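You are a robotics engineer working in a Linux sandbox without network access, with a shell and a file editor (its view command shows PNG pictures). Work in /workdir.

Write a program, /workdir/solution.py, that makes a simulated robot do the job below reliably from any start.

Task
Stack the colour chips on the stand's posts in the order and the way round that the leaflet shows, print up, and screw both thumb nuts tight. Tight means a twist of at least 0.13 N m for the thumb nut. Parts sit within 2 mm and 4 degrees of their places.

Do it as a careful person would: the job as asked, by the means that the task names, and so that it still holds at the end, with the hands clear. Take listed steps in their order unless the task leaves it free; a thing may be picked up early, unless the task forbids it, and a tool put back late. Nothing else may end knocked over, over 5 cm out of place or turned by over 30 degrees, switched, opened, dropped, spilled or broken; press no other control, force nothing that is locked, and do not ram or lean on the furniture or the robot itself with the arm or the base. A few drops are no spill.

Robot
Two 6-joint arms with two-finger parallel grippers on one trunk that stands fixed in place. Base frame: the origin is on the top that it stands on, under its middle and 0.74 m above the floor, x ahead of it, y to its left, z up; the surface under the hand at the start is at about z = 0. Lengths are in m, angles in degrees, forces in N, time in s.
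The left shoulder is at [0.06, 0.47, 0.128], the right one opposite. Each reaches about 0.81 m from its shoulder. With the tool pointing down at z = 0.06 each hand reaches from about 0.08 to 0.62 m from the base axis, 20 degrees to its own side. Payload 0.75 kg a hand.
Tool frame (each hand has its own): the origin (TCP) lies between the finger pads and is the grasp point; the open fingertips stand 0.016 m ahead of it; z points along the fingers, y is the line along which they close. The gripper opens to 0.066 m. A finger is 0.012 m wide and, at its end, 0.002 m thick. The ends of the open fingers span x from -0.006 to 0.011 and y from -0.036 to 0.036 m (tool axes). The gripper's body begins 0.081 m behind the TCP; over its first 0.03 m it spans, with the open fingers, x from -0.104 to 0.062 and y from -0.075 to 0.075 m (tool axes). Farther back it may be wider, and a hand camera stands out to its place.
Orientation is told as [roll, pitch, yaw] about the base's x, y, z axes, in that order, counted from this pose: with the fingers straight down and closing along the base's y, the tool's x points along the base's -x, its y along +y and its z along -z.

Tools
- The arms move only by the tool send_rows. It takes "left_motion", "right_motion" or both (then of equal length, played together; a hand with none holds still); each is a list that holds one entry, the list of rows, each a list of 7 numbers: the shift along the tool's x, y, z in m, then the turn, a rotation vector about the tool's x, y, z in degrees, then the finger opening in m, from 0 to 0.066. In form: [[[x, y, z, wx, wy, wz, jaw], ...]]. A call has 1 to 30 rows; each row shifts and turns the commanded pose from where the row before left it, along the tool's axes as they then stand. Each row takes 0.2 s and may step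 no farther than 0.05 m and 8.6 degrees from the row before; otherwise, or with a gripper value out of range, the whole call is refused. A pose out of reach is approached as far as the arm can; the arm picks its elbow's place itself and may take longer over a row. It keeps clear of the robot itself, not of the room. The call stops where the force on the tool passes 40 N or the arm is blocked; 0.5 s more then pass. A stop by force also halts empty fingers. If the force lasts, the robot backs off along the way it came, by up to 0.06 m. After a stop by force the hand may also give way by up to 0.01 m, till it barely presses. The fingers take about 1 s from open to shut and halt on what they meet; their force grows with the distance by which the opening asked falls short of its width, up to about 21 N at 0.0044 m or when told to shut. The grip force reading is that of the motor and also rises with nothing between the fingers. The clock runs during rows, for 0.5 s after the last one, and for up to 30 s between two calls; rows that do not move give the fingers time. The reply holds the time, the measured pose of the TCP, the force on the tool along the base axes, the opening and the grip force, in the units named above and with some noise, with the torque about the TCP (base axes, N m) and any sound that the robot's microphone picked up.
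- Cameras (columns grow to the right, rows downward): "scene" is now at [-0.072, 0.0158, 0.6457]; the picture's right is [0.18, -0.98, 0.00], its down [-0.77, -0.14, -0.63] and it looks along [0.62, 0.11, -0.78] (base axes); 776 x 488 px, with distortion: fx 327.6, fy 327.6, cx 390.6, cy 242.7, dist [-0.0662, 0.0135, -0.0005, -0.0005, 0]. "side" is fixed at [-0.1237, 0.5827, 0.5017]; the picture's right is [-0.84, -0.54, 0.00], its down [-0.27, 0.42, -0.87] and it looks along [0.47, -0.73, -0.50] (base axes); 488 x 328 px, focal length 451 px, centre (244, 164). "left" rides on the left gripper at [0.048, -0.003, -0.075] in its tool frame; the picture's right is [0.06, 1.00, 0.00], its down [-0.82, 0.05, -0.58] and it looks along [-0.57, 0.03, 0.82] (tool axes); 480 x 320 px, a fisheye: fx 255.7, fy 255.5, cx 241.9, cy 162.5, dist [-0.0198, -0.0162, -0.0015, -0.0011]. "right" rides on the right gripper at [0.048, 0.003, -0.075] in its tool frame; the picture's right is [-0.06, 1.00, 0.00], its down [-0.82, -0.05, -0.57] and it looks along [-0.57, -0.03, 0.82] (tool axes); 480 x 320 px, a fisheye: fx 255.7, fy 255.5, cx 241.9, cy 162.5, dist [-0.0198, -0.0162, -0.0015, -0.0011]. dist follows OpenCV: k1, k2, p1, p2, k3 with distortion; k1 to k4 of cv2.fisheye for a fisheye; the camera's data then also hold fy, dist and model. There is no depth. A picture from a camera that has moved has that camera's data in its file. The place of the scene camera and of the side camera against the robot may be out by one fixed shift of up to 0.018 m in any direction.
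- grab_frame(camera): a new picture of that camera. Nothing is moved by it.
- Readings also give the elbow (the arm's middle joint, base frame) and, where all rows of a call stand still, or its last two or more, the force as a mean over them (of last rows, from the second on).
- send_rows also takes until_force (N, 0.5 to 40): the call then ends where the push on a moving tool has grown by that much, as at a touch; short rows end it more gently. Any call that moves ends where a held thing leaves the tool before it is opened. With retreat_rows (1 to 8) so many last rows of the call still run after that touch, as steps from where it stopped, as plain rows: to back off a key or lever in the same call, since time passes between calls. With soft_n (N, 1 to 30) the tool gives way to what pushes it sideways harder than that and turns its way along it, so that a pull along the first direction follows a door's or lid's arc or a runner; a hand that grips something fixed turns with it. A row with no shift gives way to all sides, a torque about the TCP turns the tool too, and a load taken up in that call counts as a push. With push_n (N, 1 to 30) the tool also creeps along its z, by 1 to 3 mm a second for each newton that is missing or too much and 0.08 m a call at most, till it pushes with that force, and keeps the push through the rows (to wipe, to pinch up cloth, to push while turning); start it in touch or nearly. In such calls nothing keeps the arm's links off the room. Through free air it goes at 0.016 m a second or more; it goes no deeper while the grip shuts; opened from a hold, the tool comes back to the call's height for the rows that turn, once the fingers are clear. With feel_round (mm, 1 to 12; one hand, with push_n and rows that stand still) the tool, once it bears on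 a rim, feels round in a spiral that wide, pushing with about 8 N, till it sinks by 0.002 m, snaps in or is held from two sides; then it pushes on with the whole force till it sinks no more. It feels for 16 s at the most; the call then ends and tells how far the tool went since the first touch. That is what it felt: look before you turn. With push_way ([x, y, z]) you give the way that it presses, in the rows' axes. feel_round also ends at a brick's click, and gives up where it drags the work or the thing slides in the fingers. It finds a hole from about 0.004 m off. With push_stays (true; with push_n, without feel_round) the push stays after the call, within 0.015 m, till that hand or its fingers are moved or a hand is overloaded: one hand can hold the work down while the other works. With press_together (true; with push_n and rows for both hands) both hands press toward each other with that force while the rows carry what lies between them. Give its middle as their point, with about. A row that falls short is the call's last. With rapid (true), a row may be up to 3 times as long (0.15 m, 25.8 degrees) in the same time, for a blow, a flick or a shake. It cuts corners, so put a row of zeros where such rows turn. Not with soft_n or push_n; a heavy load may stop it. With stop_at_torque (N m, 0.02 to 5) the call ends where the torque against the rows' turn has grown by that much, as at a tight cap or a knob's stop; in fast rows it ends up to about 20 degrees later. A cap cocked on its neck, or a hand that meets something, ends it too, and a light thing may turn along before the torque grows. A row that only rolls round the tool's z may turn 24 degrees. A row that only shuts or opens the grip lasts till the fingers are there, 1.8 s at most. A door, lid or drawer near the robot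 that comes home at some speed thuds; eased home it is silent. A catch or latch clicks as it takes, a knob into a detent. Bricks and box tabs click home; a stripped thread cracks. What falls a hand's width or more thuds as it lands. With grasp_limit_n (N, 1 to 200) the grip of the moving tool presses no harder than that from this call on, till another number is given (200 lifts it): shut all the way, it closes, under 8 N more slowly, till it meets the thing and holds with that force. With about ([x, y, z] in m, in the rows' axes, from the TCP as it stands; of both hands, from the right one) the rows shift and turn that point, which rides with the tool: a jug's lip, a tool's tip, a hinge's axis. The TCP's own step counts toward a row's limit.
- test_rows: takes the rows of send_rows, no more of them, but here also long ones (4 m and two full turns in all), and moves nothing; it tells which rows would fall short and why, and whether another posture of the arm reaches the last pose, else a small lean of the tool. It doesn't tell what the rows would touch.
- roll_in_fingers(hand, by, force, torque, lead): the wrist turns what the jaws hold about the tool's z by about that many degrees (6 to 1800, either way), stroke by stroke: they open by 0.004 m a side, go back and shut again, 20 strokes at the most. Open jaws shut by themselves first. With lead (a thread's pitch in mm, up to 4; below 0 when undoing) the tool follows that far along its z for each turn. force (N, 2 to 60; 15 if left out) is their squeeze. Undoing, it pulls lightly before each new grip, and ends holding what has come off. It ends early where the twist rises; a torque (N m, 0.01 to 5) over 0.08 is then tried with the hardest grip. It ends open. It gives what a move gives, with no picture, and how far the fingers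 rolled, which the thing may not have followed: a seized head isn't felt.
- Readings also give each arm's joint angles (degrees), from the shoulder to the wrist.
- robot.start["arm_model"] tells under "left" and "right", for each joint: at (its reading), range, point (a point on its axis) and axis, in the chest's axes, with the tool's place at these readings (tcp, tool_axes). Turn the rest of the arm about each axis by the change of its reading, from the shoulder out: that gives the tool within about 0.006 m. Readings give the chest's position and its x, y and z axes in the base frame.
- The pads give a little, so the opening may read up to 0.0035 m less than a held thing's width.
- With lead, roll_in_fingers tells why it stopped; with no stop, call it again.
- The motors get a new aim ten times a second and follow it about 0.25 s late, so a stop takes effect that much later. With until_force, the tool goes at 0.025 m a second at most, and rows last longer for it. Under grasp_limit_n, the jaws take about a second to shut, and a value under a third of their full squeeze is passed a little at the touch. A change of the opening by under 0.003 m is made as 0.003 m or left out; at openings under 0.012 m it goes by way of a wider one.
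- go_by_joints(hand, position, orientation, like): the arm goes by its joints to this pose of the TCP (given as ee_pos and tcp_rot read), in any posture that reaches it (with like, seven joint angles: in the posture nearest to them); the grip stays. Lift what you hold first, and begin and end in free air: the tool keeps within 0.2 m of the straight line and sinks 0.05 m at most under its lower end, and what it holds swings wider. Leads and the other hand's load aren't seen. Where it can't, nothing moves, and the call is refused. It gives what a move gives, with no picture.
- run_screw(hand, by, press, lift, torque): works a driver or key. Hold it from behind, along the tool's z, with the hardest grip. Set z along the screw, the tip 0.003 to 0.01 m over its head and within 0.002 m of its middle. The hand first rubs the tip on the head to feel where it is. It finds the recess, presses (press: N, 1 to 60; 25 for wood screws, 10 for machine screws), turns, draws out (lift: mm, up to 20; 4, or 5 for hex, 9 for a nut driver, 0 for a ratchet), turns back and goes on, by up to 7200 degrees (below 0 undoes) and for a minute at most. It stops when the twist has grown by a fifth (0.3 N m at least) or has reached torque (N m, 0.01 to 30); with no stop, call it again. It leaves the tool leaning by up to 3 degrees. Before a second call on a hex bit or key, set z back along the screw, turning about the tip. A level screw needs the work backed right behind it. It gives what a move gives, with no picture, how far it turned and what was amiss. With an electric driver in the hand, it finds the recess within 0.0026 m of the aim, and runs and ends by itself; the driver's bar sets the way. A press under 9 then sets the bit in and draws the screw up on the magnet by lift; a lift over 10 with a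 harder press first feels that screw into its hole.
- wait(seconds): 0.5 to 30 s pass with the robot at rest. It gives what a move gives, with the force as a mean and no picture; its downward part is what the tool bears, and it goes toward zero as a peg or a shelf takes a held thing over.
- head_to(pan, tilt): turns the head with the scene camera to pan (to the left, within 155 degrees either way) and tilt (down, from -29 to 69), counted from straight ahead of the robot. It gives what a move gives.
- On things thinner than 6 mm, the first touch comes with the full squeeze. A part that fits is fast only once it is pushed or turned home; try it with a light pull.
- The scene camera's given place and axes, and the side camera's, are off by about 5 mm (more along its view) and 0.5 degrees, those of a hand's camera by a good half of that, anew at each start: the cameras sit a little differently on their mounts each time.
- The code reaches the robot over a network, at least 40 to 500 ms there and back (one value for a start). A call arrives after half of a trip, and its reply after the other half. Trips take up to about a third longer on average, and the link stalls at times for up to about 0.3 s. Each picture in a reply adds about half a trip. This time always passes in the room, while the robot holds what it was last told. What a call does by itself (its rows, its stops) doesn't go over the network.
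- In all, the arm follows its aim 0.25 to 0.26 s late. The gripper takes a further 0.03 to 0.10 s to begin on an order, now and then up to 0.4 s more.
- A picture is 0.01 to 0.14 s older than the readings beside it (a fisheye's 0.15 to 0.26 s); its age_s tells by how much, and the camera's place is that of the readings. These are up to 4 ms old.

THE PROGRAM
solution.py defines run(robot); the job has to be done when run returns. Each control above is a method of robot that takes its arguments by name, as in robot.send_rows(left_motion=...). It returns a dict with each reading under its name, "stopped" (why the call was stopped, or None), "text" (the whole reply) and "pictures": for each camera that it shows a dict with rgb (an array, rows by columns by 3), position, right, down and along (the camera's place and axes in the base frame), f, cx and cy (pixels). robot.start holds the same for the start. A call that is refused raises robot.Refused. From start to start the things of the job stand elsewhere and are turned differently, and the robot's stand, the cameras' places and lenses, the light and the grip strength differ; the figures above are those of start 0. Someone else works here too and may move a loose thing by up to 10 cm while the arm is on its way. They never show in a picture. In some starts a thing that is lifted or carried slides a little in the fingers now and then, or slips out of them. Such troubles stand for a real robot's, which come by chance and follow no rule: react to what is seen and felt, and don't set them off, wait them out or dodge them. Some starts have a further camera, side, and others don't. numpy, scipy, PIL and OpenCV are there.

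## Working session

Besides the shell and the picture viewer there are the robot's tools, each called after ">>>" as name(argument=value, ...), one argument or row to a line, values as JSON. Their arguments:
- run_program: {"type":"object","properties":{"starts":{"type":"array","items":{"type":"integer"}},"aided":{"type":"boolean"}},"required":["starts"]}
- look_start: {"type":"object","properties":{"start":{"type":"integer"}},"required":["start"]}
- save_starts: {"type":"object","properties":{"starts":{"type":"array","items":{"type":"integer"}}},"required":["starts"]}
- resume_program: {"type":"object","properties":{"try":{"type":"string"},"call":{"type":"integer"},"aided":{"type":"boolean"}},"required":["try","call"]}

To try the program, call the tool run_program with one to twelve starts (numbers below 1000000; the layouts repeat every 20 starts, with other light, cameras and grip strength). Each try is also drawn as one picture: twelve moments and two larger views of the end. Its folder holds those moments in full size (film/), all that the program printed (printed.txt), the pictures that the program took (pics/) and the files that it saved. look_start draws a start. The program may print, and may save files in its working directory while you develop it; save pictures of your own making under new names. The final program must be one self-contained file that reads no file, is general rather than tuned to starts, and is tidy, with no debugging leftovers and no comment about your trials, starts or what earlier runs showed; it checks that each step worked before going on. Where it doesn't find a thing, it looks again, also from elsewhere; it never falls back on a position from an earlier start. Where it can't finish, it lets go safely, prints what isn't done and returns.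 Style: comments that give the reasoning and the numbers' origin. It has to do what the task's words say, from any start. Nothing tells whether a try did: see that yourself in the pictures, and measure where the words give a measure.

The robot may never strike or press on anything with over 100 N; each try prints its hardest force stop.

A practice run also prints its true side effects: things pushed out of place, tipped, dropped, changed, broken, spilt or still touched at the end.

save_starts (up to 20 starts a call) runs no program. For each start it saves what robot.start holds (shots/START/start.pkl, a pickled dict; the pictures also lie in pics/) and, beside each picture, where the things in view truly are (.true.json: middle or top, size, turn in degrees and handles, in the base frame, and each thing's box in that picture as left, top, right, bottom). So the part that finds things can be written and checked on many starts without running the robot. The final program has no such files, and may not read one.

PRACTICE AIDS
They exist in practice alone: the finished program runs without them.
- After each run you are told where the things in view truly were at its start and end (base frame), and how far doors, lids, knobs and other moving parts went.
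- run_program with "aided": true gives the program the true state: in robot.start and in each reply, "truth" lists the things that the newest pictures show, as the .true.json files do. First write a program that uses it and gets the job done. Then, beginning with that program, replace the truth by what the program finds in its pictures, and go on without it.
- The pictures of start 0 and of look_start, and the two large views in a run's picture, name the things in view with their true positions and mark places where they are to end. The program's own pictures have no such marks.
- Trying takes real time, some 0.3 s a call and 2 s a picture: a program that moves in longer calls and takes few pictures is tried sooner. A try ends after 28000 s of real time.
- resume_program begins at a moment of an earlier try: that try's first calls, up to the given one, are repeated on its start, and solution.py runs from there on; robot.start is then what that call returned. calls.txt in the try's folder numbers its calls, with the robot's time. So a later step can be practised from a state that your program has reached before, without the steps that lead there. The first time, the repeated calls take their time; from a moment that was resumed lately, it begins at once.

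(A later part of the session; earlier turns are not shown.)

View /workdir/runs/024_start1301/film.png

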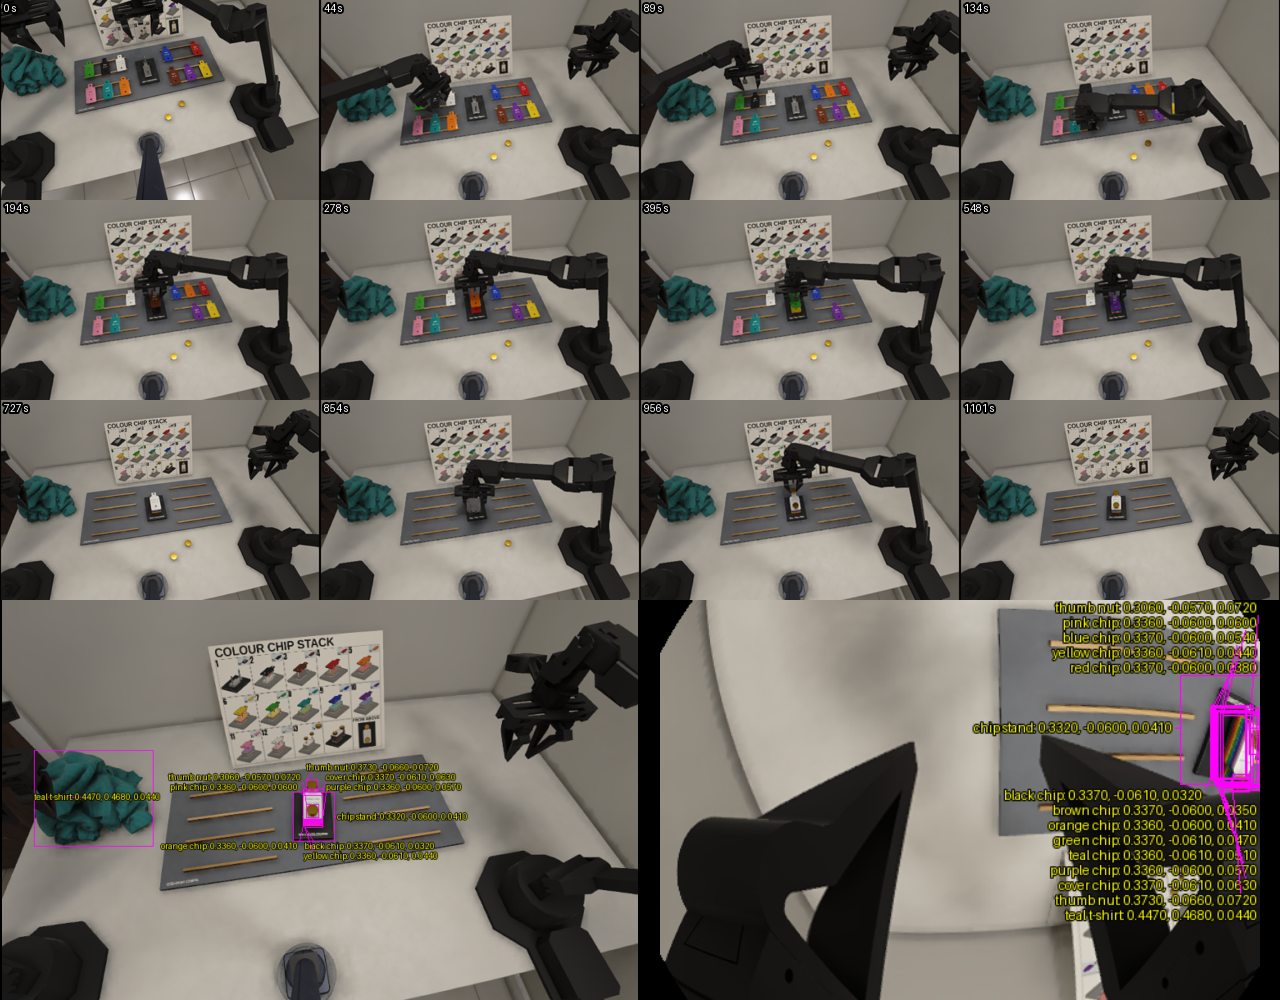

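```bash
cd /workdir && md5sum solution.py final_024.py && ls runs/024_start1413/film | head -20 && ls runs/024_start1413/pics | grep scene | grep png && python3 - <<'E'
import glob,cv2,numpy as np
ims=[]
for d in sorted(glob.glob('runs/024_*')):
    f=sorted(glob.glob(d+'/pics/*right.png'),key=lambda s:int(s.split('/')[-1].split('_')[0]))[-1]
    im=cv2.imread(f); cv2.putText(im,d.split('start')[1],(10,25),0,.7,(0,255,255),2); ims.append(im)
cv2.imwrite('v/end24.png',np.vstack([np.hstack(ims[i:i+3]) for i in range(0,12,3)]))
fs=sorted(glob.glob('runs/024_start1413/pics/*scene.png'),key=lambda s:int(s.split('/')[-1].split('_')[0]))[1:]
ims=[]
for f in fs:
    im=cv2.imread(f); cv2.putText(im,f.split('/')[-1],(10,25),0,.7,(0,255,255),2); ims.append(im)
while len(ims)%2: ims.append(ims[0]*0)
cv2.imwrite('v/s1413.png',np.vstack([np.hstack(ims[i:i+2]) for i in range(0,len(ims),2)]))
E
```

```text
292a7a45a29990c5cdf83278eb10c053  solution.py
292a7a45a29990c5cdf83278eb10c053  final_024.py
00_0s.png
01_43s.png
02_87s.png
03_133s.png
04_189s.png
05_280s.png
06_438s.png
07_609s.png
08_769s.png
09_902s.png
10_1022s.png
11_1161s.png
000_scene.png
005_scene.png
397_scene.png
411_scene.png
527_scene.png
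```

View /workdir/v/end24.png

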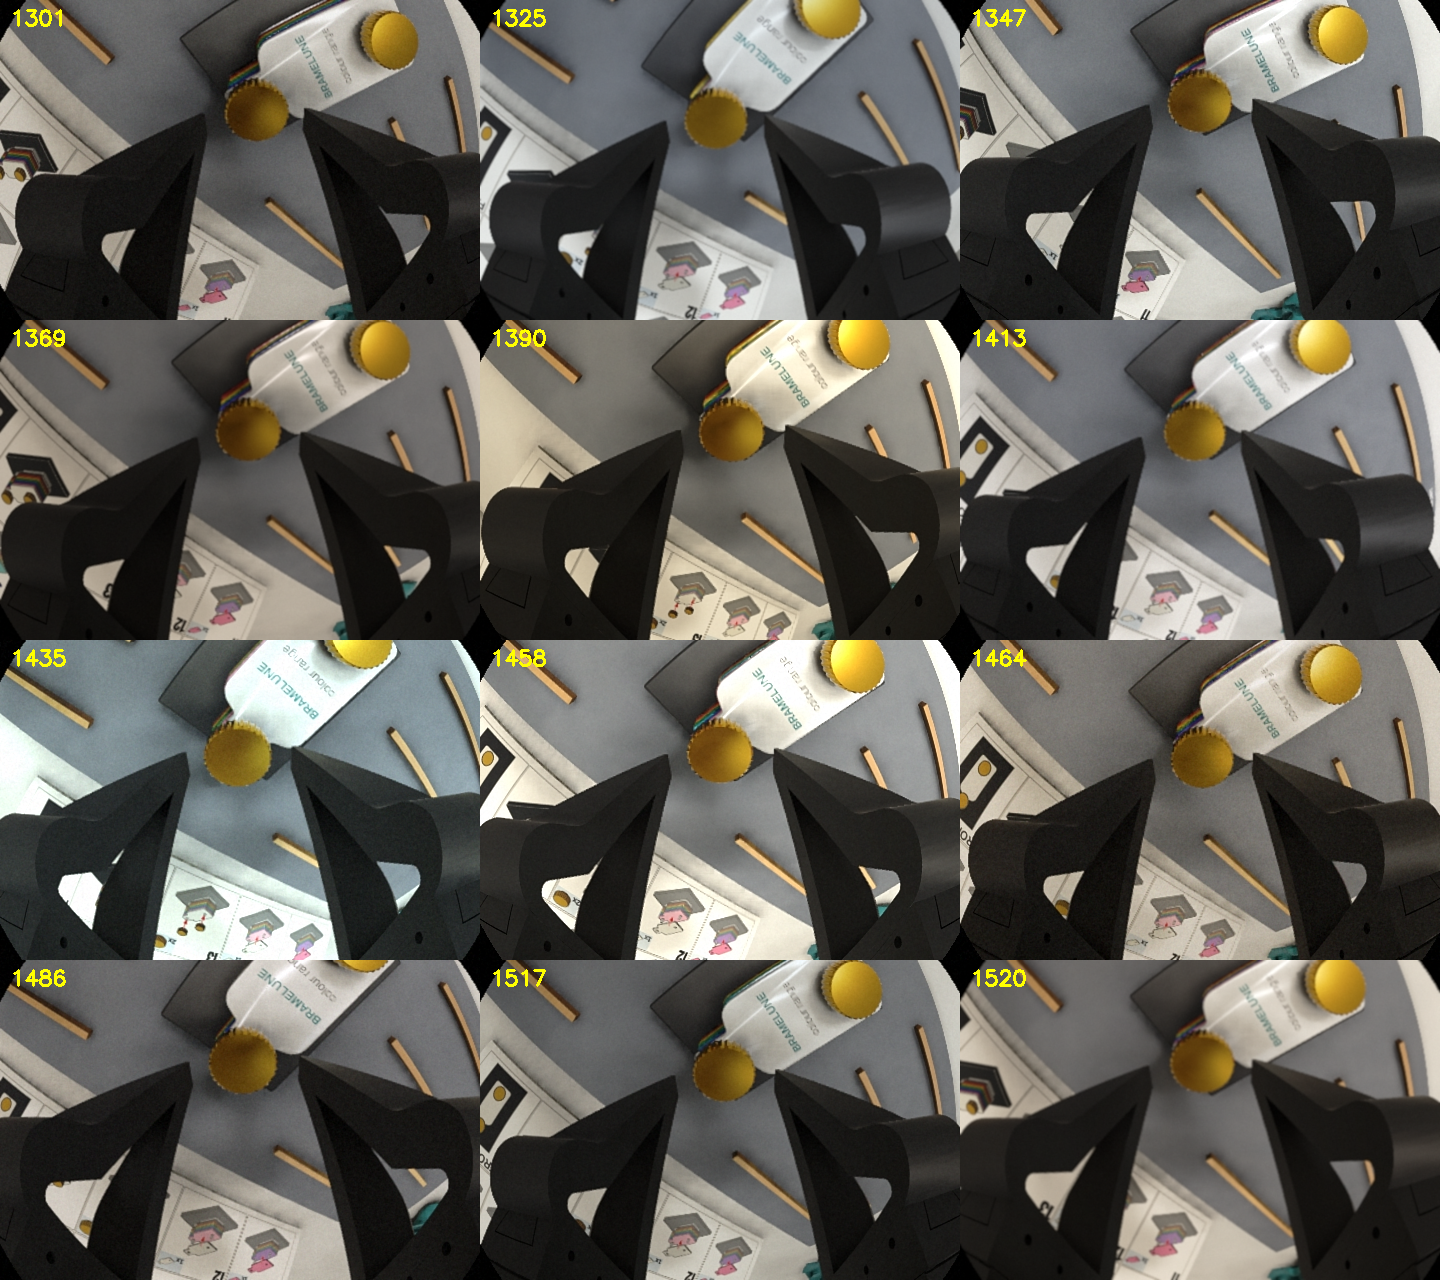

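View /workdir/v/s1413.png

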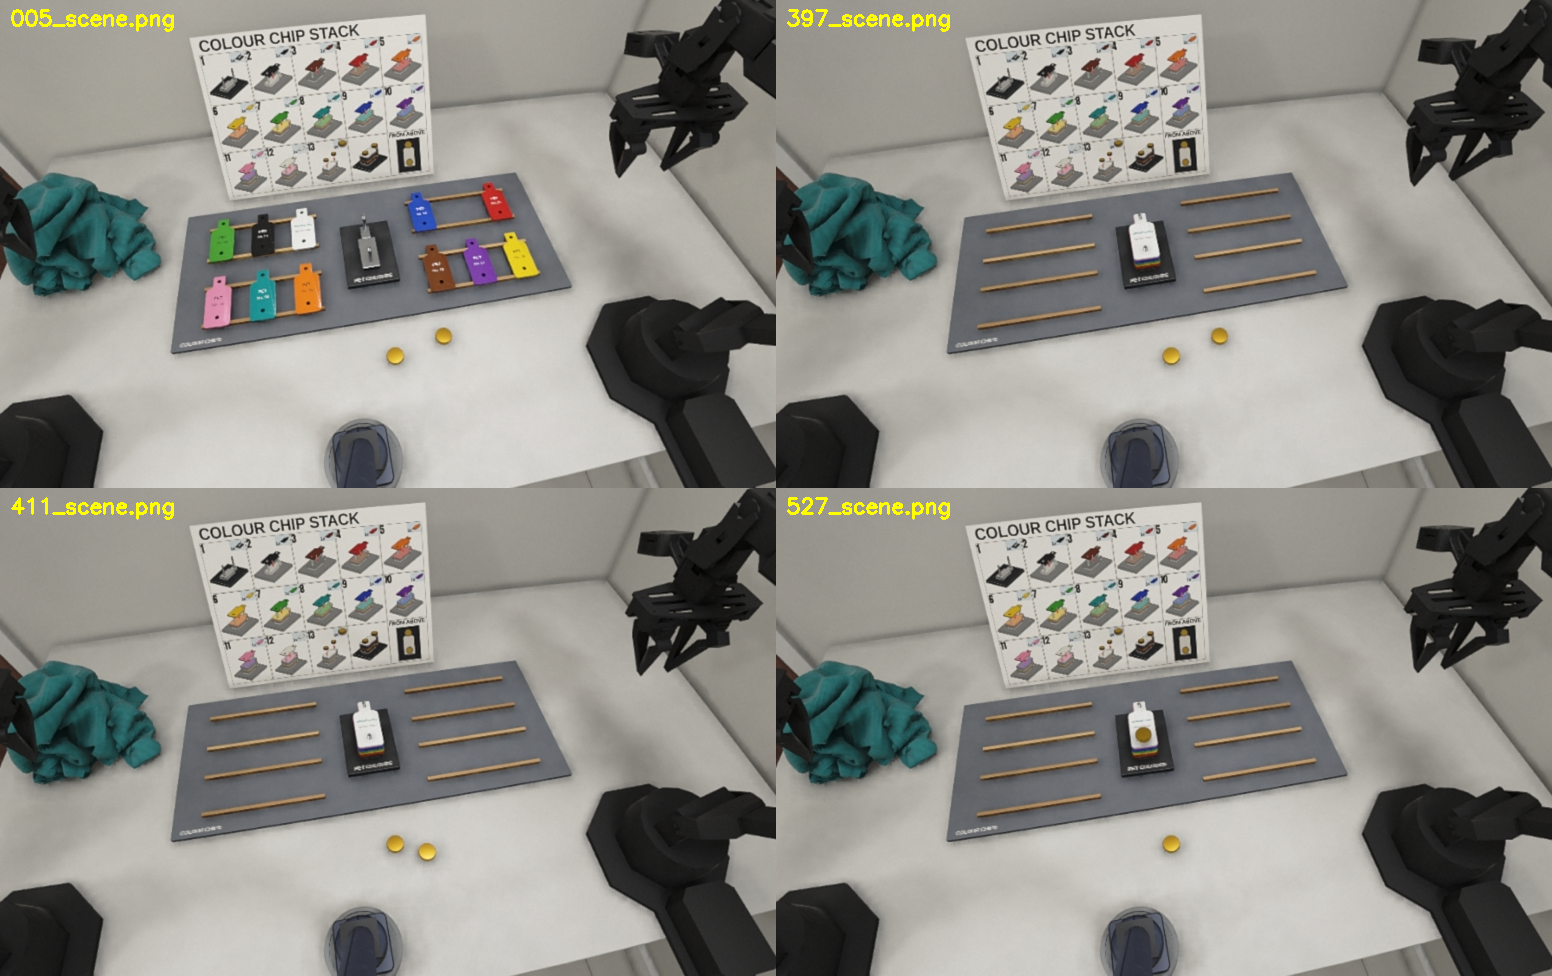

